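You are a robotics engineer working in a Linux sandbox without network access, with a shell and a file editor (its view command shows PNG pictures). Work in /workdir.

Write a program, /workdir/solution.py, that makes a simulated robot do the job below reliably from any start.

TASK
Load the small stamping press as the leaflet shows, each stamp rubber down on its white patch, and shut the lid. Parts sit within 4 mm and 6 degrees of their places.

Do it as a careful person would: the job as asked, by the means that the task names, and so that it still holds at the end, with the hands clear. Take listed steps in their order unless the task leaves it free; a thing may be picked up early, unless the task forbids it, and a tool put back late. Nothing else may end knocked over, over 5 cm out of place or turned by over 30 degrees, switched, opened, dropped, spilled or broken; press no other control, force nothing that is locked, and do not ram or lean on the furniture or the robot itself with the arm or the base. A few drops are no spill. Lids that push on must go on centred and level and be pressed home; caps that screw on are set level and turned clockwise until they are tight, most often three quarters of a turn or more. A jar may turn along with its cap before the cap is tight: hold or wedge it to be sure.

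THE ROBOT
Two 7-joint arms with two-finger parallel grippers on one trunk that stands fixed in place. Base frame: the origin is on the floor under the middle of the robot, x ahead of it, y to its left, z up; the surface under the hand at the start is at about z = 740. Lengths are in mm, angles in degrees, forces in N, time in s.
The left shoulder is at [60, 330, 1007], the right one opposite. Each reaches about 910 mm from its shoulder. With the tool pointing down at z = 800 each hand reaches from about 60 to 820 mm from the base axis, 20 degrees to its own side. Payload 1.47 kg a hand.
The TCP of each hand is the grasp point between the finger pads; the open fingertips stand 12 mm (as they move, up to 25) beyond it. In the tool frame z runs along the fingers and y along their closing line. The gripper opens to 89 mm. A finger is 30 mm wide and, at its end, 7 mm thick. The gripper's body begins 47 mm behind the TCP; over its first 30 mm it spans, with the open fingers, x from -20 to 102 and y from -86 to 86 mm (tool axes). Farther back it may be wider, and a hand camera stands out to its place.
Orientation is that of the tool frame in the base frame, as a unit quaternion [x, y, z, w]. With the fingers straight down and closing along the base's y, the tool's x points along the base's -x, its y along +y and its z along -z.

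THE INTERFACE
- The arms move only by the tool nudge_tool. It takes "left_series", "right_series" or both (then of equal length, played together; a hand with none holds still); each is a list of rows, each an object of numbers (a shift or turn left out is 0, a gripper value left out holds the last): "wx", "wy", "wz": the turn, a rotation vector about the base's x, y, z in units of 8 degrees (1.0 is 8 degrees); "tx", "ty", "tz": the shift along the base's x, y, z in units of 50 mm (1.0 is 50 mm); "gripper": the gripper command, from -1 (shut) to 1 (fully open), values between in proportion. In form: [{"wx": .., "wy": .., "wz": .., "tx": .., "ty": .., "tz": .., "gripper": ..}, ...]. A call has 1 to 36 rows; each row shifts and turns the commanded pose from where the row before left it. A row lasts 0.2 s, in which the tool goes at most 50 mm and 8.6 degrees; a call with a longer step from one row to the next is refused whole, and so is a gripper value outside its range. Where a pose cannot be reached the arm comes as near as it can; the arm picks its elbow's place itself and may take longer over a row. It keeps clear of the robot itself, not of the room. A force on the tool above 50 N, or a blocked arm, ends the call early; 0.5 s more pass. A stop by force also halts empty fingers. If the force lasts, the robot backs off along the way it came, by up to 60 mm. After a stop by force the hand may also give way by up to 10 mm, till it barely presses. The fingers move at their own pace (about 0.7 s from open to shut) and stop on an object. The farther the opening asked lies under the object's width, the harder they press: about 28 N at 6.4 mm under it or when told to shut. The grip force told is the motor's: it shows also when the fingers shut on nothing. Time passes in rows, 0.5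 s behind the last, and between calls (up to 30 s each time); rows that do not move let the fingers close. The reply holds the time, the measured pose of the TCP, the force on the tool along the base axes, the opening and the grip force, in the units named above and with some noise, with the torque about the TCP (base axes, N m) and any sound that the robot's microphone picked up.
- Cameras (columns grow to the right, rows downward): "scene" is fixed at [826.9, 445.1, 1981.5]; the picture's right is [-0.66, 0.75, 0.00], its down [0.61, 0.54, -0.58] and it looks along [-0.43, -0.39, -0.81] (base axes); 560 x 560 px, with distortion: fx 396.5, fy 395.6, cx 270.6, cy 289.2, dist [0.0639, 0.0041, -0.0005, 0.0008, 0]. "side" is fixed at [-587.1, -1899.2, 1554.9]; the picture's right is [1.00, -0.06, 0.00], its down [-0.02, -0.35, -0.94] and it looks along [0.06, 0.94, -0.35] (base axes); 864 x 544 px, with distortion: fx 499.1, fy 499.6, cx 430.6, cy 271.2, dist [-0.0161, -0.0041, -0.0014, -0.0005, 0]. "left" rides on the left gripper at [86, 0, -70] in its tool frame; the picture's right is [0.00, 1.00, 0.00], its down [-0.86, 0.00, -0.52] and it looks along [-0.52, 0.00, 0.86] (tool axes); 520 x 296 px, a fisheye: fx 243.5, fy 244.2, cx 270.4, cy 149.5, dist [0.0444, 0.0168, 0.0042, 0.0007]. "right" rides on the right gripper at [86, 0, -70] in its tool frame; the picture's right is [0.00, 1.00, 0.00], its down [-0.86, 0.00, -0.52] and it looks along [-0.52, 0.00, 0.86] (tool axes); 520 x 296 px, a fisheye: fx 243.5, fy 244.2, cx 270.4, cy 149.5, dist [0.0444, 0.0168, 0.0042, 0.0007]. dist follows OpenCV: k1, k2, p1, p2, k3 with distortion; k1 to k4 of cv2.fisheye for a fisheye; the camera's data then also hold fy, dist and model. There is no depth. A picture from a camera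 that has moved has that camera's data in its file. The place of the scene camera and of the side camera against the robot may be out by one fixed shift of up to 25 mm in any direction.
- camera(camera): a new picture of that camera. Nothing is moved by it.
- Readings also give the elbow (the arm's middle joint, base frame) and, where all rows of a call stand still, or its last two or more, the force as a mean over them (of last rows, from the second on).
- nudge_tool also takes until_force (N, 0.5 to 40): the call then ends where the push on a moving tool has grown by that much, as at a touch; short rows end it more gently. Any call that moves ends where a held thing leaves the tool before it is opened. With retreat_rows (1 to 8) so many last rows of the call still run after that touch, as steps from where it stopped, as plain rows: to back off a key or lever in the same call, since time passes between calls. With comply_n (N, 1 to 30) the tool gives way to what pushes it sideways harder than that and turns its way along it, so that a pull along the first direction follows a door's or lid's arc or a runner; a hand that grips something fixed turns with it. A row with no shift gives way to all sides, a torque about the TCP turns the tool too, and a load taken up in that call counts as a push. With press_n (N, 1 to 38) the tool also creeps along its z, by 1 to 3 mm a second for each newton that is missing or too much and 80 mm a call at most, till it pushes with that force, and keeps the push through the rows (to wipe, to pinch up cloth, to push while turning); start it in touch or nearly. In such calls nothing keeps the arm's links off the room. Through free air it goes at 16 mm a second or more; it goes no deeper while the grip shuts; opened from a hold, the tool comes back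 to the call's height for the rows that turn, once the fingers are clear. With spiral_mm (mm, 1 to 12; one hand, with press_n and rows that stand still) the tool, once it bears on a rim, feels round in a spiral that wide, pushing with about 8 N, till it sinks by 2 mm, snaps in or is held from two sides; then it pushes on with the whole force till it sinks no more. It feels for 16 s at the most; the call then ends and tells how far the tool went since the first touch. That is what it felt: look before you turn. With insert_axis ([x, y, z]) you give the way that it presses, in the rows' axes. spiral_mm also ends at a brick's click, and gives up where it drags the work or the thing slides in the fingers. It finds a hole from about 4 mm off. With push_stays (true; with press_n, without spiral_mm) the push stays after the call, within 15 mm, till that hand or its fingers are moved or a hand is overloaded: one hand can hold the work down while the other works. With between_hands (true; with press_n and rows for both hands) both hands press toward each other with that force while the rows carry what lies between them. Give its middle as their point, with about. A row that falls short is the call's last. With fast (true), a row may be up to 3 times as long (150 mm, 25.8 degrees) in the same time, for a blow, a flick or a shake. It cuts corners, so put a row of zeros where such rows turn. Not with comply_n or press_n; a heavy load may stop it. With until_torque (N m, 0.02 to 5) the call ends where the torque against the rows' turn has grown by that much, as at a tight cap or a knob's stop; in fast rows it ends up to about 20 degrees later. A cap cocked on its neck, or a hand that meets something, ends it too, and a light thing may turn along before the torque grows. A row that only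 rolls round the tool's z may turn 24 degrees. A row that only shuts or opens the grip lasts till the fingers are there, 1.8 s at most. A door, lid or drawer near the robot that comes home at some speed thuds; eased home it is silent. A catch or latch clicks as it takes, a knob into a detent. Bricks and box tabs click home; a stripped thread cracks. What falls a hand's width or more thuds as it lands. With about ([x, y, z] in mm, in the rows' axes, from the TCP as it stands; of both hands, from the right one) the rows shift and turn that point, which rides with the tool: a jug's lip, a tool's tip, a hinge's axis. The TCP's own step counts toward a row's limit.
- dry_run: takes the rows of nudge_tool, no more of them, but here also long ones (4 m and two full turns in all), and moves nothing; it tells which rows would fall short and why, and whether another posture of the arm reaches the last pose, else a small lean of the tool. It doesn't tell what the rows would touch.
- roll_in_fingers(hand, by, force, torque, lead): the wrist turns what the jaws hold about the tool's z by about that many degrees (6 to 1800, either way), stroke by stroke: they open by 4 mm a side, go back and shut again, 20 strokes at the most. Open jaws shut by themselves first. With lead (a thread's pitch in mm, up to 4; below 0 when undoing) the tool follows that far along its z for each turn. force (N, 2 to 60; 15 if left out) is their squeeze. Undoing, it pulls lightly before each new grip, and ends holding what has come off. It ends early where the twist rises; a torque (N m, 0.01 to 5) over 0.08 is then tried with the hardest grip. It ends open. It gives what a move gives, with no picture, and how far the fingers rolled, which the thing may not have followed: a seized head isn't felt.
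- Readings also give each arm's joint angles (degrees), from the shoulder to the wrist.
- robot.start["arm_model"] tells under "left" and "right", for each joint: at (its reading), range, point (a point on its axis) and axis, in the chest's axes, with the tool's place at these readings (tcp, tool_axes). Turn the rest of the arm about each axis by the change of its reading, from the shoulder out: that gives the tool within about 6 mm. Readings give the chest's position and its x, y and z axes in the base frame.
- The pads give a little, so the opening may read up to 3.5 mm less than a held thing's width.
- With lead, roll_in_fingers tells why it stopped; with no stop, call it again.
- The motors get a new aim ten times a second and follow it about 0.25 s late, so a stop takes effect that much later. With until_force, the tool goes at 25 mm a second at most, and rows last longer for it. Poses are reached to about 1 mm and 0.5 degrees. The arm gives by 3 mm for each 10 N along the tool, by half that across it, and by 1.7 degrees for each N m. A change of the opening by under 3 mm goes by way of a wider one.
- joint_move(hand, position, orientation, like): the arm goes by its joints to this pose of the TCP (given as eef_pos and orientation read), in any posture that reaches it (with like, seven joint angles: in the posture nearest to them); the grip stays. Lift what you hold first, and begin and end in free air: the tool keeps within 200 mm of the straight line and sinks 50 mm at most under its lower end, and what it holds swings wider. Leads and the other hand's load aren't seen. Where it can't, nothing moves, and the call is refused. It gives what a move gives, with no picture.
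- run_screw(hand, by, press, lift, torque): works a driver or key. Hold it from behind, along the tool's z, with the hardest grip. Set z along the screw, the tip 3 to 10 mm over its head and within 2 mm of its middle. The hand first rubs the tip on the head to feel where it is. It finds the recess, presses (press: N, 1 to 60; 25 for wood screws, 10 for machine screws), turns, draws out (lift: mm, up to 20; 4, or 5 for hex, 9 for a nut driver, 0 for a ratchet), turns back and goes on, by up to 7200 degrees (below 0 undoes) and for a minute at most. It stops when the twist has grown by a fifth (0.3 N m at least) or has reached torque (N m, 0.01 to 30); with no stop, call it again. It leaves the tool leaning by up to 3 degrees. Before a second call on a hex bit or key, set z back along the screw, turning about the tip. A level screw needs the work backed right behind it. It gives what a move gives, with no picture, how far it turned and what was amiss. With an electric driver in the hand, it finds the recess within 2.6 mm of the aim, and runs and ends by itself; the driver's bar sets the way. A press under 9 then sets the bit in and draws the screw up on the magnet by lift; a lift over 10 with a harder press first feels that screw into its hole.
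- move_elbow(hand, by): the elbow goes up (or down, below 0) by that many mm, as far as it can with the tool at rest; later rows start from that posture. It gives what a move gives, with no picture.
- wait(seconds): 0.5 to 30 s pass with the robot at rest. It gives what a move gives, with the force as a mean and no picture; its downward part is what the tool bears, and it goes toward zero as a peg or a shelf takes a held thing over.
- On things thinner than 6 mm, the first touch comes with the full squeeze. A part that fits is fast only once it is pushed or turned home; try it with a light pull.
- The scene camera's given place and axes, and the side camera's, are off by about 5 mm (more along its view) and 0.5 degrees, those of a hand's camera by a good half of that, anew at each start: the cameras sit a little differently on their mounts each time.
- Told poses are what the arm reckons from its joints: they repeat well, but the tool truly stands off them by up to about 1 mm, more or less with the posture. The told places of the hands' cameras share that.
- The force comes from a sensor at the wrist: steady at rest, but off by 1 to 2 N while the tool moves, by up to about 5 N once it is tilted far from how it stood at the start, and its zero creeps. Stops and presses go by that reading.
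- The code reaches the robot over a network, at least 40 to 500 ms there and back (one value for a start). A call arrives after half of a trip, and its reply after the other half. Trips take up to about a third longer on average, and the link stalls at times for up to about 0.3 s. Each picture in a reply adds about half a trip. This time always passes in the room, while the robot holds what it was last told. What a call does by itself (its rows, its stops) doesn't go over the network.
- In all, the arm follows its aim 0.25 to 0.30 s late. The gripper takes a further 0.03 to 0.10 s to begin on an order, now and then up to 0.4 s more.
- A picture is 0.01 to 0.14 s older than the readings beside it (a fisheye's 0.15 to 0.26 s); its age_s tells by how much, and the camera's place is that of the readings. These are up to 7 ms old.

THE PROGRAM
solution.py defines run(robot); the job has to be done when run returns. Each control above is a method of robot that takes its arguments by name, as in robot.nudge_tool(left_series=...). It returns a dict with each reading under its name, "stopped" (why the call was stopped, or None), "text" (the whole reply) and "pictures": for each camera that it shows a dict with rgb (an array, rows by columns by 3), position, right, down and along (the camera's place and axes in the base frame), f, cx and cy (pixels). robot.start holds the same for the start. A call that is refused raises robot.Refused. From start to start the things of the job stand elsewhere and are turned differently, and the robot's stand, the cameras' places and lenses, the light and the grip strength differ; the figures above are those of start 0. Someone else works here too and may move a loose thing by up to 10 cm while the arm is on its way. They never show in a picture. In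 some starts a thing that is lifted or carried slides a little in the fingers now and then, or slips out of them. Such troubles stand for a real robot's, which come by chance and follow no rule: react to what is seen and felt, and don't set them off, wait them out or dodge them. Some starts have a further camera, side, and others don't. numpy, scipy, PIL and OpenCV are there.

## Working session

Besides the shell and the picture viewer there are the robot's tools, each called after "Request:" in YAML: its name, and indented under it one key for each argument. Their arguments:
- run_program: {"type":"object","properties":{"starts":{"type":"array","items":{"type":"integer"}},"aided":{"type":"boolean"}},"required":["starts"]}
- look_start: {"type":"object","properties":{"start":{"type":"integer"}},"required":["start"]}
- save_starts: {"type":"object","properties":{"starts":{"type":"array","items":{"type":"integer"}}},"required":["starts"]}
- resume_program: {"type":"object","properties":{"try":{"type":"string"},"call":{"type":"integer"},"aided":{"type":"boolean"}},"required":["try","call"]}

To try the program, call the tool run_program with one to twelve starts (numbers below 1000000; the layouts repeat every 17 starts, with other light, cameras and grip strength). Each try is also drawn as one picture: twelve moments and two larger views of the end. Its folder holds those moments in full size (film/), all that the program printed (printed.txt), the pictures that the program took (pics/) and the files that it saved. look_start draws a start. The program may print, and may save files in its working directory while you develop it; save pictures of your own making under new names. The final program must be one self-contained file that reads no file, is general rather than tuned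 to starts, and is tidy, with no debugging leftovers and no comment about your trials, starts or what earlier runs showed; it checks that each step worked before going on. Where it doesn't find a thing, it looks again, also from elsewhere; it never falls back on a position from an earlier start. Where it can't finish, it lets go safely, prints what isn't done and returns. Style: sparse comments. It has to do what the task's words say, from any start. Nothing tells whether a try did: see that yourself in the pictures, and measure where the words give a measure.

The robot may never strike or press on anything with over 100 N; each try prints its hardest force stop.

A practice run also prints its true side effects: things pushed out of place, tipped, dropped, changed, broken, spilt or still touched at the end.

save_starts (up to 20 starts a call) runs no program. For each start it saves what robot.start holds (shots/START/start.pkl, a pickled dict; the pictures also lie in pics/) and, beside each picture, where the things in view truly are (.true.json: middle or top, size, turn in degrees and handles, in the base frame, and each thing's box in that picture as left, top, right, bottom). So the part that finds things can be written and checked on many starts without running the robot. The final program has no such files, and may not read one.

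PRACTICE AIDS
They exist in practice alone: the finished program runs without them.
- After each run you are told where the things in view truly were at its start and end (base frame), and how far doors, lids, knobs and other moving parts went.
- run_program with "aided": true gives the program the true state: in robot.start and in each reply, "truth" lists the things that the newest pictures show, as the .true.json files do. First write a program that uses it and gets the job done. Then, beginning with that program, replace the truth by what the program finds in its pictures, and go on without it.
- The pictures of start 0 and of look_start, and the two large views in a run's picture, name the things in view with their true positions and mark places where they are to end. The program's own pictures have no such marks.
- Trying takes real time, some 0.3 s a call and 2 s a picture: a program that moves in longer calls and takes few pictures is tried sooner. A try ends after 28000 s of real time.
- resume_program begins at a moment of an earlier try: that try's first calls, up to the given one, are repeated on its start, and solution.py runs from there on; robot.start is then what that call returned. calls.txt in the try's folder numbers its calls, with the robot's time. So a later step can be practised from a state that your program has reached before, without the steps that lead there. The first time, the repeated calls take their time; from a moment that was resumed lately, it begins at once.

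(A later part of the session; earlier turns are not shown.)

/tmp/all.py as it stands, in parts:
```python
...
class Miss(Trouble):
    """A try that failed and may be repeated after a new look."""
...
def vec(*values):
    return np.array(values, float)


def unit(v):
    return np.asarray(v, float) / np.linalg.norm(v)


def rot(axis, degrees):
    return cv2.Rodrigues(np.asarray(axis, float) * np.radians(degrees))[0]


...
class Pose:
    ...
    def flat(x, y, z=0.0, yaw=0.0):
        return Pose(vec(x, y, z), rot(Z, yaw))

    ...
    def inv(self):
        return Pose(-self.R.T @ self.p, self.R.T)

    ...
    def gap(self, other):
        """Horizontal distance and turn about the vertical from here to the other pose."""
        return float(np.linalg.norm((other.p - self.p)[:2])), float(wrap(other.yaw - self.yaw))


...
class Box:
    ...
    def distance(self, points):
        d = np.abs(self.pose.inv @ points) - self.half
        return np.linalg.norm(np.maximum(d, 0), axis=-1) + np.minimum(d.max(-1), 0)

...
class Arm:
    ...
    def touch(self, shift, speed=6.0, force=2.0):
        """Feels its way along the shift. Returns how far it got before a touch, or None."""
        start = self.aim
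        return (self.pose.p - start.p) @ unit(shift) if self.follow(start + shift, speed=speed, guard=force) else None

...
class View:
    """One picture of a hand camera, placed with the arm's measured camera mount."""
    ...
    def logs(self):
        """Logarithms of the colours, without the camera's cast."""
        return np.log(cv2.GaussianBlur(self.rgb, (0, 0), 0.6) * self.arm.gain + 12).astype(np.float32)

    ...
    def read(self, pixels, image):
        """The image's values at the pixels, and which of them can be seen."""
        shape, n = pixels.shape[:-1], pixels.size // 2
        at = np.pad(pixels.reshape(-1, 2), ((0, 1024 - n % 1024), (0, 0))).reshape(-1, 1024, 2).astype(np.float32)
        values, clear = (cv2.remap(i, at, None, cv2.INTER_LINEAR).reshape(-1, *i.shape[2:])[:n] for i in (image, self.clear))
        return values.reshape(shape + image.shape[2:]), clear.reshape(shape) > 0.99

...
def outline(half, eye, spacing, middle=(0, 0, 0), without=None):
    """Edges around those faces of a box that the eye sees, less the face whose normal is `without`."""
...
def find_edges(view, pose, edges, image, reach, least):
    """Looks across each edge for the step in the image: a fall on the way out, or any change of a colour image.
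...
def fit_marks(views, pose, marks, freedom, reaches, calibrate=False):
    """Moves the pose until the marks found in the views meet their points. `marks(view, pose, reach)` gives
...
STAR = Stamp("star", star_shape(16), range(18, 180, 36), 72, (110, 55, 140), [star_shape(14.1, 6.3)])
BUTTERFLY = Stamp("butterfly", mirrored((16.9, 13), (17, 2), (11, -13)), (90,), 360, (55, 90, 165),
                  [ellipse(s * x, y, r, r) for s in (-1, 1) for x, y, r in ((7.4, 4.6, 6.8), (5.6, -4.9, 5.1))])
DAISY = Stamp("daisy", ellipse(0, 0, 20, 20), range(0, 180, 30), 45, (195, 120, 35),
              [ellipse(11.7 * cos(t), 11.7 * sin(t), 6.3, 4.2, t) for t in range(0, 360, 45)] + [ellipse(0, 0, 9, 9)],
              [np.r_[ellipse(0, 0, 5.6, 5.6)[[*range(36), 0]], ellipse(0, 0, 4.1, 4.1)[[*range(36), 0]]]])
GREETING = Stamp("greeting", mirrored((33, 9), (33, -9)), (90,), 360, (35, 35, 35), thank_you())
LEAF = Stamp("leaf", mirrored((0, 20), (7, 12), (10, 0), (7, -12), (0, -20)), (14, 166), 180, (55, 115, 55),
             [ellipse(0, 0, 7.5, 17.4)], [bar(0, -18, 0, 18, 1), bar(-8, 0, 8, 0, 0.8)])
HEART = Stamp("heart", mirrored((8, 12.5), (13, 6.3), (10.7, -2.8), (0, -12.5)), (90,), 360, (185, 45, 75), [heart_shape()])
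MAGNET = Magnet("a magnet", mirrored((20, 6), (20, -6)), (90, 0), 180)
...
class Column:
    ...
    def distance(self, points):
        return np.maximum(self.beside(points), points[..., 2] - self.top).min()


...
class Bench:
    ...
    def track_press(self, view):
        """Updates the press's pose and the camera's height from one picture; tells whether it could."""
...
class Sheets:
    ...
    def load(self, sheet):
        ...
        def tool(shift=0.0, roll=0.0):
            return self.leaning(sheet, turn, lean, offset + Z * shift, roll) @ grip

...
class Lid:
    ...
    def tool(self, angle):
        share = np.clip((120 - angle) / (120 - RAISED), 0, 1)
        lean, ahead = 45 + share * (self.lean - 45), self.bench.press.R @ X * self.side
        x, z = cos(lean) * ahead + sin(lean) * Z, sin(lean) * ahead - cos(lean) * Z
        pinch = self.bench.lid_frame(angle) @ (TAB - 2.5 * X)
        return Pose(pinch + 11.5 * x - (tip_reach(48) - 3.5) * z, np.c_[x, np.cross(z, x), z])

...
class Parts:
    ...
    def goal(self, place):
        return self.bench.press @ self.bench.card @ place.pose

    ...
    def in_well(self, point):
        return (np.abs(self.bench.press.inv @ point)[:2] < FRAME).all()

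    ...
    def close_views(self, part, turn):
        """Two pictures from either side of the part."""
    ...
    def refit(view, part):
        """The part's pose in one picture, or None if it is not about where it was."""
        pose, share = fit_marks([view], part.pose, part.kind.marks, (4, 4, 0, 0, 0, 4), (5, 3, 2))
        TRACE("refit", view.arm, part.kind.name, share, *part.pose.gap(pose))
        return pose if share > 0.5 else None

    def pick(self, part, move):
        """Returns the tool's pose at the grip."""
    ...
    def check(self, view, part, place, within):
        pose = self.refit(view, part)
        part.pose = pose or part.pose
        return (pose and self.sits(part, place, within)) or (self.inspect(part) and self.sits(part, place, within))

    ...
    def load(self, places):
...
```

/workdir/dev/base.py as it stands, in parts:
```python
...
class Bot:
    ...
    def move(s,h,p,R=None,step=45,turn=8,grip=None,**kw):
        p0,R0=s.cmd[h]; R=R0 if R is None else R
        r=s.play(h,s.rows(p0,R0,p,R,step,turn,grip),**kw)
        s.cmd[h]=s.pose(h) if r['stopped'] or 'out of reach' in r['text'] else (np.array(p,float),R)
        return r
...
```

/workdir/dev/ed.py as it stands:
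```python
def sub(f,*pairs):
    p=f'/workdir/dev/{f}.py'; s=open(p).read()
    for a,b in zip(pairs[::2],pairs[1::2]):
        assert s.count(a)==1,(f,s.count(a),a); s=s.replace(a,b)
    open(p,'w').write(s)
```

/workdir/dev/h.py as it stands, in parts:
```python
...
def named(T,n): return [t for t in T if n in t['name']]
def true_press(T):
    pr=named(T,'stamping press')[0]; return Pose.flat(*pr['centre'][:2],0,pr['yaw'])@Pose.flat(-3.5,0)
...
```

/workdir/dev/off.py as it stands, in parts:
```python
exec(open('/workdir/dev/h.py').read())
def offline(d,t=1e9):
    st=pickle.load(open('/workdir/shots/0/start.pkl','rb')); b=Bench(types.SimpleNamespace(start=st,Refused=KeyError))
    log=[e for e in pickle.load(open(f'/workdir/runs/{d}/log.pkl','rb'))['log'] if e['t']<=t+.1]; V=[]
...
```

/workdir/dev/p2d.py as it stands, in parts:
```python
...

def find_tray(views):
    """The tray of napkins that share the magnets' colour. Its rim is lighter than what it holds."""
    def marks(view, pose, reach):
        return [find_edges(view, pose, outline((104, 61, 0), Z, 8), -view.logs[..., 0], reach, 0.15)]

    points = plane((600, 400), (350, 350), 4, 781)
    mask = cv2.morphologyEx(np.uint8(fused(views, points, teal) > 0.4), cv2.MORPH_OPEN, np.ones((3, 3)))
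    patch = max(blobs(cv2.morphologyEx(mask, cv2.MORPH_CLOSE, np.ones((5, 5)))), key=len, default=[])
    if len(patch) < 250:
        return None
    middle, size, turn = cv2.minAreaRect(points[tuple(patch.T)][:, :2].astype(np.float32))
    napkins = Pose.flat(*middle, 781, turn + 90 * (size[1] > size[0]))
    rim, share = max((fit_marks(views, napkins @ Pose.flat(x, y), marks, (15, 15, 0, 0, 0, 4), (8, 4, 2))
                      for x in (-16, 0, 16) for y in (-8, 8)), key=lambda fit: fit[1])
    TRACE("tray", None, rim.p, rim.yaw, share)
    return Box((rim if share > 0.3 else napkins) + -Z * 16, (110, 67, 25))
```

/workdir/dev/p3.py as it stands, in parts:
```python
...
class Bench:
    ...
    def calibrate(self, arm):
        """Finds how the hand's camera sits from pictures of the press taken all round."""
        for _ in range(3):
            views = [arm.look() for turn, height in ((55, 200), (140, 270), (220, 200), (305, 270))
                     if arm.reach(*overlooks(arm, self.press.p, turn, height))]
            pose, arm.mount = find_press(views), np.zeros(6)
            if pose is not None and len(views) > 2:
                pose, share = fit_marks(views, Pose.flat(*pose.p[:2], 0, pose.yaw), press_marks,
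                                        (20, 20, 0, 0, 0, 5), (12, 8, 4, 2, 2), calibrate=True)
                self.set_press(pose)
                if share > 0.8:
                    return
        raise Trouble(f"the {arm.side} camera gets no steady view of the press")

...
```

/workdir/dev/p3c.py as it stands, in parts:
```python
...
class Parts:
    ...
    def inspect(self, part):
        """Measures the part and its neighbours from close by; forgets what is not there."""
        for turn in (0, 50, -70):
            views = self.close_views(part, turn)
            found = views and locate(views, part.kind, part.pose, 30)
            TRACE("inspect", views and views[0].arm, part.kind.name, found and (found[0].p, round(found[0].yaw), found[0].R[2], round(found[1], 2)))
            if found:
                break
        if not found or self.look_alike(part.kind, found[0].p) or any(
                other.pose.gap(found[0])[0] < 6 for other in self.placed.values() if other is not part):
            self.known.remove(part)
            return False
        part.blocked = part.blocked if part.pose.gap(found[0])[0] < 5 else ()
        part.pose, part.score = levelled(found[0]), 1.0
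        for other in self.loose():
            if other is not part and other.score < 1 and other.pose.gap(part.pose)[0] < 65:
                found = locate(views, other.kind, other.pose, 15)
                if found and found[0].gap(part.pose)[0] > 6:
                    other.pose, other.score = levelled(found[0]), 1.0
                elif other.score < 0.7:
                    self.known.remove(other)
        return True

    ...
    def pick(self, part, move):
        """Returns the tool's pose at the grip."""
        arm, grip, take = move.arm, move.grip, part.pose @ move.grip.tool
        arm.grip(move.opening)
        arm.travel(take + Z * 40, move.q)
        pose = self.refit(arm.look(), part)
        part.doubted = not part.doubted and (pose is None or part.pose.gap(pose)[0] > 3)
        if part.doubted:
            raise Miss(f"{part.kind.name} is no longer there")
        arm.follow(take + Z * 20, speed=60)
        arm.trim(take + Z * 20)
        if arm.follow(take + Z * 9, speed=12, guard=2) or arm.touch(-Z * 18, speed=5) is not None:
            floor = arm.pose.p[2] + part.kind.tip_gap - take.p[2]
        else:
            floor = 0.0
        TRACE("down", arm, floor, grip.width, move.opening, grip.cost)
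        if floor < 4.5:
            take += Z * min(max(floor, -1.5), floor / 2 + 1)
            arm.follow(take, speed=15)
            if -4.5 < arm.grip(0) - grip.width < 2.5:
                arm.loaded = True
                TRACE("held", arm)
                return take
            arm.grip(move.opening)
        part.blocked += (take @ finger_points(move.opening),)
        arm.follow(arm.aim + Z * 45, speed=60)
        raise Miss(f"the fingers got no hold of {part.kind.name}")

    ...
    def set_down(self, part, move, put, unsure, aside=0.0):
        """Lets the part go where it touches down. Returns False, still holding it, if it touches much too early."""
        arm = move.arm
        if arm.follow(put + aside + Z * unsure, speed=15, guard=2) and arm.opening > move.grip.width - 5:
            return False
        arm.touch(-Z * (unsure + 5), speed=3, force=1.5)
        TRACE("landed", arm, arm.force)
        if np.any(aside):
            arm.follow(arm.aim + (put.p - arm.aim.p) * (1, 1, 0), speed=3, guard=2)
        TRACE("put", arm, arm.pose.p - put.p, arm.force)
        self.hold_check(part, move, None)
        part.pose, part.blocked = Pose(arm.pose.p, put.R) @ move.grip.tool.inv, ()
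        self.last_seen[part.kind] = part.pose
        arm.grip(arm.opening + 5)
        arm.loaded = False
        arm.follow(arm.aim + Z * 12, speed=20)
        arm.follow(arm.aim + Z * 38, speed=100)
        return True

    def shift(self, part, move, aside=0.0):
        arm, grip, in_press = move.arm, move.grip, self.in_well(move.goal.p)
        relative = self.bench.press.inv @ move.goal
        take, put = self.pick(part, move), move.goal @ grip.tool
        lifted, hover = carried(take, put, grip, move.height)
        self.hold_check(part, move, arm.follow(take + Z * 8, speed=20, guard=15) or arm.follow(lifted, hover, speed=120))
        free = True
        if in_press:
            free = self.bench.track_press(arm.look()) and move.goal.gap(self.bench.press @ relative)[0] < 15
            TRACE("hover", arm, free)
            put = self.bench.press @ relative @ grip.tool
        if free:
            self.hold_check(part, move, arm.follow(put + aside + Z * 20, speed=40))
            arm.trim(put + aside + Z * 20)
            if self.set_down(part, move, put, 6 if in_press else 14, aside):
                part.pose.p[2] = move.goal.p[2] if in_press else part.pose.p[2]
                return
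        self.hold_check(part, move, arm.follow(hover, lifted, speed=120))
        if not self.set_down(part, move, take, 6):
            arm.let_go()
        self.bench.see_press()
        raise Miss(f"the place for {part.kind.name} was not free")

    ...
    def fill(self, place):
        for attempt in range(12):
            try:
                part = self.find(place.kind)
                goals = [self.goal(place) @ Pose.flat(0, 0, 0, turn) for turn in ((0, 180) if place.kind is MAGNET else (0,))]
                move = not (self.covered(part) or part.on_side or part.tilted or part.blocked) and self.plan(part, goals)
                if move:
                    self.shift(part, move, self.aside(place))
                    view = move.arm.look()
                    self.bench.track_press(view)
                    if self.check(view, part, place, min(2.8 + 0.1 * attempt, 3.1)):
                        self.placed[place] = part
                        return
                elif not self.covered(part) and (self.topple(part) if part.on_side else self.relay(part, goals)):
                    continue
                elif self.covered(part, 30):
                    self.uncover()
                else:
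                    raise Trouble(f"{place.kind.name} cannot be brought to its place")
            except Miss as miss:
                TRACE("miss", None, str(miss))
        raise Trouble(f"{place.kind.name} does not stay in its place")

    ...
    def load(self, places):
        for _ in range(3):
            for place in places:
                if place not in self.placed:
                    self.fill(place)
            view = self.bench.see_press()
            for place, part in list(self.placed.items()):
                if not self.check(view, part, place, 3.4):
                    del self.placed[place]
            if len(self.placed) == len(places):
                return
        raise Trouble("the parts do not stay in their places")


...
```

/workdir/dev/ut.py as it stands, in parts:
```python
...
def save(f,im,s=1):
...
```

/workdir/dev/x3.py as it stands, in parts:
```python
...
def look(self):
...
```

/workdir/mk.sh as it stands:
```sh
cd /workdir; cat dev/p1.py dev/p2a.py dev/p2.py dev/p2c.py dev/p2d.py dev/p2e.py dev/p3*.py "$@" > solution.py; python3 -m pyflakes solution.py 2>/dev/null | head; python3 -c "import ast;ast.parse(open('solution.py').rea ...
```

```bash
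cd /workdir; sed -E 's/ +/ /g' runs/034_start73/trace.txt | awk '($1>=877 && $1<=945) || ($1>=1283) || ($1>=425 && $1<=465)' | cut -c1-170
```

```text
428 refit a magnet 0.98 2.2 -0.04 r o20.8
439 down -0.73 12 21 2.5 r o20.8
441 held r o12.0 |teal m hand[-12.7 -0.8 23.7] y1 t0
447 track False 0.98 0.39 -0.26 r o12.0
447 hover True r o12.0 |teal m hand[-13.7 -0.2 23.2] y0 t0
457 landed [ 0.5 -0.3 0.9] r o12.0
459 put [ 0.4 -0.4 -1.5] [ 0.4 -0.4 0.5] r o12.0 |teal m hand[-13.6 0.1 23.7] y-0 t1
464 track False 0.97 0.40 -0.02 r o16.8
464 refit a magnet 1.0 2.1 -0.09 r o16.8
464 sits a magnet 2.2 0.08 0.00 -0.42 
877 inspect a magnet [746.5 -27.7 753.5] -90 [-0. 0. 1.] 1.0 l o88.8
877 sits a magnet 3.6 0.32 0.18 0.28 
877 refit a magnet 1.0 0.53 0.07 l o88.8
877 sits a magnet 1.6 0.20 0.00 -0.08 
877 refit a magnet 1.0 0.57 -0.31 l o88.8
877 sits a magnet 1.1 0.46 -0.01 -0.90 
877 refit a magnet 1.0 0.32 -0.02 l o88.8
877 sits a magnet 1.2 0.15 0.00 -0.39 
883 inspect a magnet [746.7 -27.8 753. ] -90 [-0. 0. 1.] 0.99 l o88.8
892 refit a magnet 1.0 2.4 -0.30 r o21.2
902 down -0.71 12 21.0 3.5 r o21.2
904 held r o12.0
908 track False 0.95 3.0 0.04 r o12.0
908 hover True r o12.0 |teal m hand[-14.7 0.4 23.1] y-0 t0
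916 landed [0.1 0.6 0.7] r o12.0
917 put [ 0.2 -0.3 -1.1] [0.2 1. 0.5] r o12.0 |lilac hand[-33.8 -86.5 10.4] y-0 t0
922 track False 0.97 0.31 -0.09 r o16.8
922 refit a magnet 1.0 3.0 -0.03 r o16.8
922 sits a magnet 3.1 0.21 0.00 -0.70 
930 inspect a magnet [746.2 -29. 753. ] -90 [0. 0. 1.] 1.0 r o16.8
930 sits a magnet 1.5 0.15 -0.31 -0.05 
935 track False 0.99 1.0 0.33 r o88.8
935 refit a magnet 1.0 0.26 0.12 r o88.8
935 sits a magnet 1.3 0.33 0.00 -0.10 
935 refit a magnet 1.0 0.41 -0.18 r o88.8
935 sits a magnet 0.99 0.28 -0.01 -0.55 
935 refit a magnet 1.0 0.70 -0.04 r o88.8
935 sits a magnet 1.1 0.11 0.00 0.30 
935 refit a magnet 1.0 2.2 0.03 r o88.8
935 sits a magnet 3.7 0.12 -0.31 -0.77 
942 inspect a magnet [746. -28.9 752.8] -90 [0. 0. 1.] 0.99 r o88.8
942 sits a magnet 2.9 0.42 -0.47 -0.02 
1283 track False 0.97 0.18 0.01 l o88.8
1283 refit a magnet 1.0 0.73 0.11 l o88.8
1283 sits a magnet 1.4 0.43 0.00 -0.09 
1283 refit a magnet 1.0 0.65 0.28 l o88.8
1283 sits a magnet 0.95 0.56 -0.01 -0.66 
1283 refit a magnet 1.0 1.0 0.09 l o88.8
1283 sits a magnet 0.79 0.20 0.00 -0.44 
1283 refit a magnet 1.0 0.97 0.46 l o88.8
1283 sits a magnet 3.7 0.20 -0.47 -0.70 
1290 inspect a magnet [746.6 -28.1 753.2] -90 [-0. 0. 1.] 1.0 l o88.8
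1290 sits a magnet 3.9 0.40 -0.12 0.38 
1290 refit the star stamp 1.0 0.11 0.08 l o88.8
1290 sits the star stamp 1.4 0.13 0.00 0 
1290 refit the butterfly stamp 0.99 0.17 0.12 l o88.8
1290 sits the butterfly stamp 0.66 0.56 0.00 0 
1290 refit the daisy stamp 0.98 0.14 0.13 l o88.8
1290 sits the daisy stamp 2.0 0.76 0.00 0 
1290 refit the greeting stamp 0.95 0.15 0.15 l o88.8
1290 sits the greeting stamp 1.3 0.37 0.00 0 
1290 refit the leaf stamp 0.94 0.08 -0.46 l o88.8
1290 sits the leaf stamp 0.24 0.39 0.00 0 
1290 refit the heart stamp 0.99 0.15 -0.09 l o88.8
1290 sits the heart stamp 0.57 0.10 0.00 0 
1296 inspect a magnet [746.6 -28.1 753.1] -90 [-0. 0. 1.] 1.0 l o88.8
1305 refit a magnet 1.0 2.3 0.26 r o20.8
1313 down -0.74 12 21.0 3.5 r o20.8
1315 held r o12.0
1319 track False 0.97 3.2 0.00 r o12.0
1319 hover True r o12.0
1328 landed [0.6 0.7 1.2] r o12.0
1331 put [ 0.3 -0.4 -0.8] [0.6 0.7 0.7] r o12.0 |teal m hand[-13. 0.2 23.8] y-0 t1
1336 track False 0.96 0.37 0.06 r o16.8
1336 refit a magnet 1.0 2.1 0.20 r o16.8
1336 sits a magnet 2.4 0.27 0.00 -0.11 |teal m [-42.5 68. 753. ] y0 t0
1342 track False 0.93 1.0 0.03 r o88.8
1342 refit a magnet 1.0 0.34 0.11 r o88.8
1342 sits a magnet 1.1 0.54 0.00 -0.16 
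1342 refit a magnet 1.0 0.28 -0.04 r o88.8
1342 sits a magnet 0.75 0.52 -0.01 -0.39 
1342 refit a magnet 1.0 0.45 -0.04 r o88.8
1342 sits a magnet 0.58 0.16 0.00 -0.02 
1342 refit the star stamp 1.0 0.12 0.10 r o88.8
1342 sits the star stamp 1.4 0.10 0.00 0 
1342 refit the butterfly stamp 0.80 0.12 -0.03 r o88.8
1342 sits the butterfly stamp 0.72 0.59 0.00 0 
1342 refit the daisy stamp 0.99 0.06 -0.18 r o88.8
1342 sits the daisy stamp 2.0 0.58 0.00 0 
1342 refit the greeting stamp 0.90 0.10 -0.34 r o88.8
1342 sits the greeting stamp 1.3 0.10 0.00 0 
1342 refit the leaf stamp 0.87 0.73 0.50 r o88.8
1342 sits the leaf stamp 0.85 0.24 0.00 0 
1342 refit the heart stamp 1.0 0.06 -0.31 r o88.8
1342 sits the heart stamp 0.56 0.35 0.00 0 
1342 refit a magnet 1.0 0.08 -0.16 r o88.8
1342 sits a magnet 2.4 0.11 0.00 -0.20 
1345 track False 0.93 0.30 0.02 r o88.8
1345 tab 0.00 1.0 0.00 r o88.8
1345 tab 178.0 1.0 0.52 r o88.8
1351 track False 0.17 0.87 0.06 r o62.0
1351 track False 0.17 0.87 0.06 r o62.0
1359 tab -1 45 None [ 0. -0. -0.3] r o62.0
1382 swing 0.00 None [ 0.4 0.2 -2.2] r o48.0 |teal m [-42.5 69. 753. ] y0 t0
1391 track False 0.87 0.58 0.00 r o88.8
1391 tab 0.00 1.0 0.92 r o88.8
END fo0.5 gr0.5 li0.4 te1.8 te0.8 te0.7 te0.4 st1.2 bu1.4 da2.3 gr1.1 le0.5 he0.9 lid[-0.2]
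```

```bash
cd /workdir; sed -n 20,60p dev/h.py; cat > dev/t_pick.py <<'E'
exec(open('/workdir/dev/h.py').read())
import re
K={'teal m':MAGNET,'star':STAR,'butter':BUTTERFLY,'daisy':DAISY,'greet':GREETING,'leaf':LEAF,'heart':HEART}
rows=[]
for d in sys.argv[1:]:
    D=pickle.load(open(d+'/log.pkl','rb'))['log']; tr=open(d+'/trace.txt').read().split('\n')
    def view(e):
        a=types.SimpleNamespace(side=e['side'],mount=e['extra'][0],gain=e['extra'][1]); return View(e['pic'],a,Pose(*e['tool']),e['opening'])
    for i,e in enumerate(D[:-2]):
        if e['tag']!='pick' or D[i+1]['tag']!='shift' or D[i+2]['tag']!='fill': continue
        v=view(e); c=[(np.linalg.norm((v.tool@vec(0,0,24)-40*Z-t['centre'])),t,k) for t in e['truth'] for n,k in K.items() if n in t['name']]
        if not c: continue
        _,t,k=min(c,key=lambda c:c[0])
        l=[l for l in tr if ' inspect ' in l and k.name in l and float(l.split()[0])<=e['t'] and '[' in l][-1]
        p=vec(*map(float,re.search(r'\[([^]]*)\]',l).group(1).split())); side=re.search(r' ([lr]) o',l).group(1)
        yaw=float(l.split(']')[1].split()[0])
        if np.linalg.norm((p-t['centre'])[:2])>6: continue
        pose,sh=fit_marks([v],Pose.flat(*p,yaw),k.marks,(4,4,0,0,0,4),(5,3,2))
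        pose2,sh=fit_marks([v],Pose.flat(*p,yaw),k.marks,(4,4,1.5,0,0,4),(5,3,2))
        x=unit(v.tool.R[:,0]*(1,1,0)); tc=vec(*t['centre'])+(0 if k is not STAR else -(rot(Z,t['yaw']+180)@vec(0,1.53,0)))
        h=D[i+1]; f=D[i+2]; vh=view(h)
        if not named(h['truth'],'stamping press'): continue
        TP=true_press(h['truth']); EP=Pose(*f['press']); q=TP.inv@(vh.tool@vec(0,0,24)); xp=unit(vh.tool.R[:,0]*(1,1,0))
        ep=(EP@q-TP@q)@xp
        rows.append((k is MAGNET,side==e['side'][0],np.degrees(np.arccos(-v.tool.R[2,2].clip(-1,1))),(p-tc)@x,(pose.p-tc)@x,(pose2.p-tc)@x,ep))
R=np.array(rows,float); np.save('/tmp/pick.npy',R)
for name,m in (('mag same',(R[:,0]==1)&(R[:,1]==1)),('mag other',(R[:,0]==1)&(R[:,1]==0)),('st same',(R[:,0]==0)&(R[:,1]==1)),('st other',(R[:,0]==0)&(R[:,1]==0))):
    r=R[m]; print(name,len(r),*[f'{n} {(r[:,6]-x).mean():.2f}±{(r[:,6]-x).std():.2f} max{np.abs(r[:,6]-x).max():.1f}' for n,x in (('insp',r[:,3]),('refit',r[:,4]),('refitz',r[:,5]),('mean',(r[:,3]+r[:,4])/2))])
E
python3 dev/t_pick.py runs/03[24]_start*
```

```text
def true_press(T):
    pr=named(T,'stamping press')[0]; return Pose.flat(*pr['centre'][:2],0,pr['yaw'])@Pose.flat(-3.5,0)
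RUNS=[d for d in sorted(glob.glob('/workdir/runs/01[01]_start*')) if os.path.exists(d+'/log.pkl') and os.path.getsize(d+'/log.pkl')>1e6]
def u8(x): return np.clip(x,0,255).astype(np.uint8)
def starts(d,arms):
    out=[]
    for s in ('left','right'):
        import json
        p=json.load(open(f'{d}/pics/000_{s}.json')); p['rgb']=cv2.imread(f'{d}/pics/000_{s}.png')[...,::-1]
        R=np.array([p['right'],p['down'],p['along']]).T@np.array([[0,1,0],[-0.8556,0,-0.5176],[-0.5176,0,0.8556]])
        v=View(p,arms[s],Pose(np.array(p['position'])-R@CAMERA_AT,R),88.8); v.tag='start'; out.append(v); arms[s].gain=measure_cast(v)
    return out
def calibrated(d):
    arms,views,T=loadrun(d); S=starts(d,arms)
    c=find_press(S+[v for v in views if v.tag=='survey'][:2]); P={}
    for s in ('right','left'):
        P[s],q=fit_marks([v for v in views if v.tag in('press','survey') and v.arm.side==s],c,press_marks,(20,20,0,0,0,5),(12,8,4,2,2),True)
    return arms,views,T,S,P
NAMED=dict(star=STAR,butterfly=BUTTERFLY,daisy=DAISY,greeting=GREETING,leaf=LEAF,heart=HEART)
def tilt(p): return np.degrees(np.arccos(np.clip(p.R[2,2],-1,1)))
def overlay(v,items,c,half=60,s=3):
    u=v.project(c); x,y=int(u[0])-half,int(u[1])-half
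    M=np.array([[s,0,-x*s],[0,s,-y*s]],float); im=cv2.warpAffine(gam(u8(v.rgb),.8),M,(2*half*s,2*half*s),flags=cv2.INTER_CUBIC)
    for pts in items:
        for q in v.project(pts): cv2.circle(im,(int(round((q[0]-x)*s)),int(round((q[1]-y)*s))),1,(255,0,0),-1)
    return im
def replay(d):
    arms,views,T=loadrun(d); D=pickle.load(open(d+'/log.pkl','rb'))['log']
    for v,e in zip(views,D):
        v.t=e['t']; v.press=e['press'] and Pose(*e['press']); v.card=e['card'] and Pose(*e['card']); v.arm.mount,v.arm.gain=e['extra']
    return arms,views,T
mag same 95 insp -0.64±1.25 max4.5 refit -0.93±1.36 max5.3 refitz -1.30±2.01 max6.2 mean -0.79±1.26 max4.9
mag other 13 insp -0.99±1.18 max3.5 refit -0.73±0.94 max2.6 refitz -0.66±1.38 max3.5 mean -0.86±0.87 max3.0
st same 97 insp -0.01±0.92 max3.5 refit -0.16±0.89 max2.8 refitz -0.60±0.91 max2.6 mean -0.08±0.86 max3.2
st other 5 insp -0.21±0.81 max1.2 refit -0.77±1.01 max2.8 refitz -1.15±0.70 max2.4 mean -0.49±0.70 max1.8
```

```bash
cd /workdir; python3 - <<'E'
import numpy as np
np.set_printoptions(suppress=True,precision=1,linewidth=200)
R=np.load('/tmp/pick.npy')
for mag in (1,0):
  for lo,hi in ((0,5),(5,20),(20,50)):
    r=R[(R[:,0]==mag)&(R[:,2]>=lo)&(R[:,2]<hi)]
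    print(mag,lo,len(r),'insp,refit,refitz,press',r[:,3:].mean(0),r[:,3:].std(0),'corr',np.round([np.corrcoef(r[:,6],r[:,i])[0,1] for i in (3,4)],2))
r=R[(R[:,0]==1)]; print(r[np.abs(r[:,6]-r[:,3])>2.2])
E
```

```text
1 0 86 insp,refit,refitz,press [ 0.   0.4  0.8 -0.7] [0.7 0.9 1.5 1.3] corr [0.3 0.2]
1 5 13 insp,refit,refitz,press [ 0.2  0.2 -0.2 -0.3] [0.8 0.8 0.9 0.5] corr [-0.5 -0.2]
1 20 9 insp,refit,refitz,press [-0.3 -1.2 -1.3 -1.2] [0.4 0.8 0.8 0.6] corr [-0.6  0.7]
0 0 61 insp,refit,refitz,press [-0.   0.2  0.7  0.1] [0.7 0.7 0.8 0.7] corr [0.3 0.3]
0 5 35 insp,refit,refitz,press [-0.1  0.   0.5 -0.3] [0.7 0.9 0.8 0.9] corr [-0.1  0.2]
0 20 6 insp,refit,refitz,press [-0.2 -0.3 -0.2 -0.4] [0.2 0.7 0.6 0.4] corr [-0.2  0.3]
[[ 1.   1.   0.2  0.6  0.1  0.5 -1.8]
 [ 1.   1.   0.1  0.2  0.5  1.8 -2.8]
 [ 1.   1.   0.2  0.4  0.3  1.3 -3.1]
 [ 1.   1.   0.2  0.4  1.   2.2 -3.1]
 [ 1.   1.   0.2  0.4  1.2  2.5 -3.6]
 [ 1.   1.   0.   0.9  1.7  2.6 -3.6]
 [ 1.   1.   0.1 -0.2  0.8  2.5 -3.4]
 [ 1.   1.   0.2 -0.3  0.2  1.6 -3.6]
 [ 1.   1.   0.1  0.   0.1  1.6 -3.8]
 [ 1.   0.   0.2  0.6 -0.3  0.6 -2.9]
 [ 1.   1.   0.1  1.3 -0.2  0.3 -1.5]
 [ 1.   0.  41.8  0.2 -2.1 -2.  -2.2]]
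```

```bash
cd /workdir; sed -i 's/^        rows.append/        if abs(ep)>1.9: print(d[5:],h["t"],h["side"],k.name,q.round(),round(ep,1),(TP.inv@EP).p.round(1),round((TP.inv@EP).yaw,1),(TP.inv@Pose(*h["press"])).p.round(1),TP.R.T@xp)\n        rows.append/' dev/t_pick.py; python3 dev/t_pick.py runs/03[24]_start* | cut -c1-170
```

```text
032_start53 1441.3 left a magnet [ 49. -62. 783.] -2.8 [-0.4  1.6  0. ] 1.5 [-0.8 -1.6  0. ] [ 0.03 -1.    0.  ]
032_start53 1483.0 left a magnet [ 50. -58. 784.] -3.1 [0.3 1.9 0. ] 1.4 [-0.4  1.7  0. ] [ 0.04 -1.    0.  ]
032_start53 1526.4 left a magnet [ 50. -58. 783.] -3.1 [0.7 2.  0. ] 1.3 [0.5 2.  0. ] [ 0.04 -1.    0.  ]
032_start53 1573.7 left a magnet [ 50. -58. 783.] -3.6 [-0.   2.3  0. ] 1.6 [0.8 1.9 0. ] [ 0.03 -1.    0.  ]
032_start53 1618.1 left a magnet [ 50. -58. 784.] -3.6 [0.4 2.2 0. ] 1.6 [0.1 2.2 0. ] [ 0.03 -1.    0.  ]
032_start53 1659.8 left a magnet [ 51. -57. 783.] -3.4 [0.1 2.1 0. ] 1.5 [0.6 2.1 0. ] [ 0.04 -1.    0.  ]
032_start53 1702.1 left a magnet [ 51. -58. 783.] -3.6 [0.7 2.4 0. ] 1.5 [0.8 2.2 0. ] [ 0.03 -1.    0.  ]
032_start53 1744.4 left a magnet [ 51. -58. 783.] -3.8 [0.7 2.6 0. ] 1.4 [1.1 2.3 0. ] [ 0.03 -1.    0.  ]
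032_start61 696.5 left a magnet [ 13.  72. 783.] 2.2 [2.4 0.4 0. ] 0.1 [2.7 0.3 0. ] [1.   0.01 0.  ]
032_start61 816.9 left a magnet [-41.  72. 783.] 2.7 [2.7 1.1 0. ] -0.0 [2.8 0.9 0. ] [ 1. -0.  0.]
032_start62 804.6 right a magnet [ 48.  29. 784.] -2.9 [-0.9  3.   0. ] -0.1 [1.2 0.2 0. ] [ 0.01 -1.    0.  ]
032_start62 847.0 right a magnet [ 47. -59. 783.] -2.8 [-0.5  2.9  0. ] -0.2 [-0.5  2.8  0. ] [-0. -1.  0.]
032_start62 905.1 right a magnet [ 49.  31. 783.] -2.9 [-0.5  3.   0. ] -0.2 [1.2 2.4 0. ] [ 0. -1.  0.]
032_start62 943.3 right a magnet [ 47. -59. 783.] -2.9 [-0.   3.1  0. ] -0.3 [-0.1  2.6  0. ] [-0. -1.  0.]
034_start70 526.4 left a magnet [ 12.  68. 783.] -2.0 [ 2.5 -1.   0. ] 0.4 [ 0.9 -1.3  0. ] [-1.   -0.01  0.  ]
034_start70 1075.6 left the leaf stamp [-53. -42. 786.] -2.0 [ 0.6 -1.2  0. ] 0.7 [-2.  -0.6  0. ] [-0.12  0.99  0.  ]
034_start73 907.8 right a magnet [-56.  69. 793.] -2.2 [ 2.4 -1.1  0. ] 0.1 [-0.6 -0.7  0. ] [-1. -0.  0.]
034_start73 1318.7 right a magnet [-55.  69. 793.] -2.0 [ 2.1 -1.2  0. ] 0.1 [-0.8  0.1  0. ] [-1.   -0.01  0.  ]
mag same 95 insp -0.64±1.25 max4.5 refit -0.93±1.36 max5.3 refitz -1.30±2.01 max6.2 mean -0.79±1.26 max4.9
mag other 13 insp -0.99±1.18 max3.5 refit -0.73±0.94 max2.6 refitz -0.66±1.38 max3.5 mean -0.86±0.87 max3.0
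st same 97 insp -0.01±0.92 max3.5 refit -0.16±0.89 max2.8 refitz -0.60±0.91 max2.6 mean -0.08±0.86 max3.2
st other 5 insp -0.21±0.81 max1.2 refit -0.77±1.01 max2.8 refitz -1.15±0.70 max2.4 mean -0.49±0.70 max1.8
```

```bash
cd /workdir; cat > /tmp/e.py <<'E'
exec(open('/workdir/dev/ed.py').read())
sub('p2d','''def find_tray(views):
    """The tray of napkins that share the magnets' colour. Its rim is lighter than what it holds."""
    def marks(view, pose, reach):
        return [find_edges(view, pose, outline((104, 61, 0), Z, 8), -view.logs[..., 0], reach, 0.15)]

''','''def fit_tray(views, guesses):
    """The tray's rim is lighter than what it holds."""
    def marks(view, pose, reach):
        return [find_edges(view, pose, outline((104, 61, 0), 100 * Z, 8, 16 * Z), -view.logs[..., 0], reach, 0.15)]

    pose, share = max((fit_marks(views, guess, marks, (15, 15, 0, 0, 0, 4), (8, 4, 2)) for guess in guesses),
                      key=lambda fit: fit[1])
    TRACE("tray", None, pose.p, pose.yaw, share)
    return Box(pose if share > 0.4 else guesses[0], (110, 67, 25))


def find_tray(views):
    """The tray of napkins that share the magnets' colour."""
''','''    napkins = Pose.flat(*middle, 781, turn + 90 * (size[1] > size[0]))
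    rim, share = max((fit_marks(views, napkins @ Pose.flat(x, y), marks, (15, 15, 0, 0, 0, 4), (8, 4, 2))
                      for x in (-16, 0, 16) for y in (-8, 8)), key=lambda fit: fit[1])
    TRACE("tray", None, rim.p, rim.yaw, share)
    return Box((rim if share > 0.3 else napkins) + -Z * 16, (110, 67, 25))
''','''    napkins = Pose.flat(*middle, 765, turn + 90 * (size[1] > size[0]))
    return fit_tray(views, [napkins @ Pose.flat(x, y) for x in (0, -16, 16) for y in (0, -10, 10)])
''')
sub('p3c','''            views = self.close_views(part, turn)
            found''','''            views, tray = self.close_views(part, turn), self.bench.room["tray"]
            if views and self.in_well(part.pose.p):
                self.bench.track_press(views[1])
            if views and tray and tray.distance(part.pose.p) < 50:
                self.bench.room["tray"] = fit_tray(views, [tray.pose])
            found''',
'''        pose = self.refit(arm.look(), part)
        part.doubted = not part.doubted and (pose is None or part.pose.gap(pose)[0] > 3)
        if part.doubted:
            raise Miss(f"{part.kind.name} is no longer there")
''','''        view = arm.look()
        with_press = self.in_well(part.pose.p) and self.bench.track_press(view)
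        pose = self.refit(view, part)
        part.doubted = not part.doubted and (pose is None or part.pose.gap(pose)[0] > 3.5)
        if part.doubted:
            raise Miss(f"{part.kind.name} is no longer there")
        if with_press and pose:
            take = pose @ grip.tool
''',
'''        arm.touch(-Z * (unsure + 5), speed=3, force=1.5)
''','''        for force in (1.5, 2.5, 3.5):
            arm.touch(Z * (put.p[2] - 5 - arm.aim.p[2]), speed=3, force=force)
            if arm.pose.p[2] < put.p[2] + 1.2:
                break
''',
'''        arm, grip, in_press = move.arm, move.grip, self.in_well(move.goal.p)
        relative = self.bench.press.inv @ move.goal
''','''        """Within the well, one picture places both the part and the press, so that its errors cancel."""
        arm, grip, in_press = move.arm, move.grip, self.in_well(move.goal.p)
        relative, brought = self.bench.press.inv @ move.goal, not self.in_well(part.pose.p)
''',
'''        free = True
        if in_press:
            free = self.bench.track_press(arm.look()) and move.goal.gap(self.bench.press @ relative)[0] < 15
            TRACE("hover", arm, free)
''','''        free = True
        if in_press:
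            if brought:
                free = self.bench.track_press(arm.look()) and move.goal.gap(self.bench.press @ relative)[0] < 15
            TRACE("hover", arm, free)
''',
'''        for _ in range(3):
            for place in places:''','''        for within in (3.0, 3.2, 3.4, 3.7):
            for place in places:''',
'''self.check(view, part, place, 3.4)''','''self.check(view, part, place, within)''',
'''min(2.8 + 0.1 * attempt, 3.1)''','''min(2.7 + 0.15 * attempt, 3.3)''')
E
python3 /tmp/e.py; sh mk.sh dev/x3.py
cat > /tmp/b.py <<'E'
exec(open('/workdir/dev/off.py').read())
def TRACE(tag,a,*r):
    if tag=='tray': print(r)
for d in ('034_start68','032_start57'):
    b,V=offline(d); fit_tray(V[-2:],[b.room['tray'].pose])
E
python3 /tmp/b.py; cat dev/p3b.py
```

```text
(array([623.73, 558.91, 765.  ]), 179.4885615732671, np.float64(0.7722772277227723))
(array([622.58, 558.32, 765.  ]), 179.64560387589148, np.float64(0.6))
(array([671.29, 608.66, 765.  ]), -179.79614817739855, np.float64(0.9833333333333333))
(array([667.62, 608.34, 765.  ]), -179.85427568124388, np.float64(0.9682539682539683))


# ---------------------------------------------------------------- the lid

class Lid:
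    """A corner of each finger pinches the ends of the tab, which turns between them."""

    def __init__(self, bench):
        self.bench, self.arm, self.side, self.lean = bench, None, 1, 45

    def tool(self, angle):
        share = np.clip((120 - angle) / (120 - RAISED), 0, 1)
        lean, ahead = 45 + share * (self.lean - 45), self.bench.press.R @ X * self.side
        x, z = cos(lean) * ahead + sin(lean) * Z, sin(lean) * ahead - cos(lean) * Z
        pinch = self.bench.lid_frame(angle) @ (TAB - 2.5 * X)
        return Pose(pinch + 11.5 * x - (tip_reach(48) - 3.5) * z, np.c_[x, np.cross(z, x), z])

    def arc(self, start, end):
        return [self.tool(angle) for angle in np.linspace(start, end, int(abs(end - start) / 5) + 2)[1:]]

    def angle_in(self, view):
        """Open, shut or None, by where the tab shows."""
        for angle in (0.0, OPEN):
            values, seen = view.sample(self.bench.lid_frame(angle) @ (TAB + plane((0, 0), (2, 18), 2, 0)), teal(view))
            TRACE("tab", view.arm, angle, float(seen.mean()), float((values * seen).mean()))
            if (values * seen).mean() > 0.4:
                return angle
        return None

    def see(self):
        for view in self.bench.press_views():
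            angle = self.angle_in(view)
            if angle is not None:
                self.set(angle)
                return angle
        raise Trouble("the lid's tab is not to be seen")

    def set(self, angle):
        self.bench.lid_angle = angle
        self.bench.set_press(self.bench.press)

    def take(self, end, leans=(45,), hindrance=lambda arm, q: 0):
        """Takes hold of the tab in the way that suits a swing to that angle best."""
        start, options = self.bench.lid_angle, []
        for arm, self.side, self.lean in itertools.product((self.bench.left, self.bench.right), (1, -1), leans):
            if self.side < 0 or self.lean > 0:
                plan = arm.plan([self.tool(start) + Z * 50, self.tool(start)] + self.arc(start, end)[::-4][::-1], 62)
                if plan:
                    options.append((plan[0] + hindrance(arm, plan[2]), plan[1], arm, self.side, self.lean))
        if not options:
            raise Trouble("the lid is out of reach")
        _, q, self.arm, self.side, self.lean = min(options, key=lambda option: option[0])
        self.arm.grip(62)
        self.arm.travel(self.tool(start) + Z * 50, q)
        self.bench.track_press(self.arm.look())
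        self.arm.follow(self.tool(start) + Z * 25, speed=60)
        self.arm.trim(self.tool(start) + Z * 25)
        stop = self.arm.follow(self.tool(start), speed=10, guard=3)
        TRACE("tab", self.arm, self.side, self.lean, stop, self.arm.pose.p - self.tool(start).p)
        if np.linalg.norm(self.arm.pose.p - self.tool(start).p) > 3 or self.arm.grip(45) < 46.2:
            self.release()
            raise Miss("the fingers got no hold of the lid's tab")

    def swing(self, end):
        """Slows down near either end."""
        start = self.bench.lid_angle
        first, last = np.clip((start, end), 6, OPEN - 6)
        stop = (self.arm.follow(*self.arc(start, first), speed=20, guard=10)
                or self.arm.follow(*self.arc(first, last), speed=60))
        if not stop:
            self.arm.follow(*self.arc(last, end + 2 * np.sign(end - last)), speed=5, guard=3)
        TRACE("swing", self.arm, end, stop, self.arm.pose.p - self.tool(end).p)
        self.set(end)
        if stop or self.arm.opening < 46.2:
            self.release()
            raise Miss("the lid did not follow")

    def release(self):
        self.arm.grip(62)
        self.arm.follow(self.arm.aim + Z * 60, speed=60)
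        self.arm.busy = False

    def turn_to(self, end):
        for _ in range(4):
            if self.see() == end:
                return
            with suppress(Miss):
                self.take(end)
                self.swing(end)
                self.release()
        if self.see() != end:
            raise Trouble("the lid does not turn")

    @contextmanager
    def raised(self, point):
        """Holds the lid up so that the other hand can work around the point."""
        def hindrance(arm, q):
            other = arm.other
            tools = [Pose(np.r_[point[:2], 790], outward(other, point, lean) @ rot(Z, turn) @ DOWN)
                     for lean in (0, 20) for turn in range(0, 360, 90)]
            return sum(other.plan([tool, tool + Z * 60], 89, arm.body(q) + (0, 0, 0, 30)) is None for tool in tools)

        self.turn_to(OPEN)
        self.take(RAISED, (45, 15, -25), hindrance)
        self.swing(RAISED)
        self.arm.busy = True
        try:
            yield
        finally:
            self.arm.other.let_go()
            self.arm.other.park()
            with suppress(Miss):
                self.swing(OPEN)
                self.release()
            self.turn_to(OPEN)
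```

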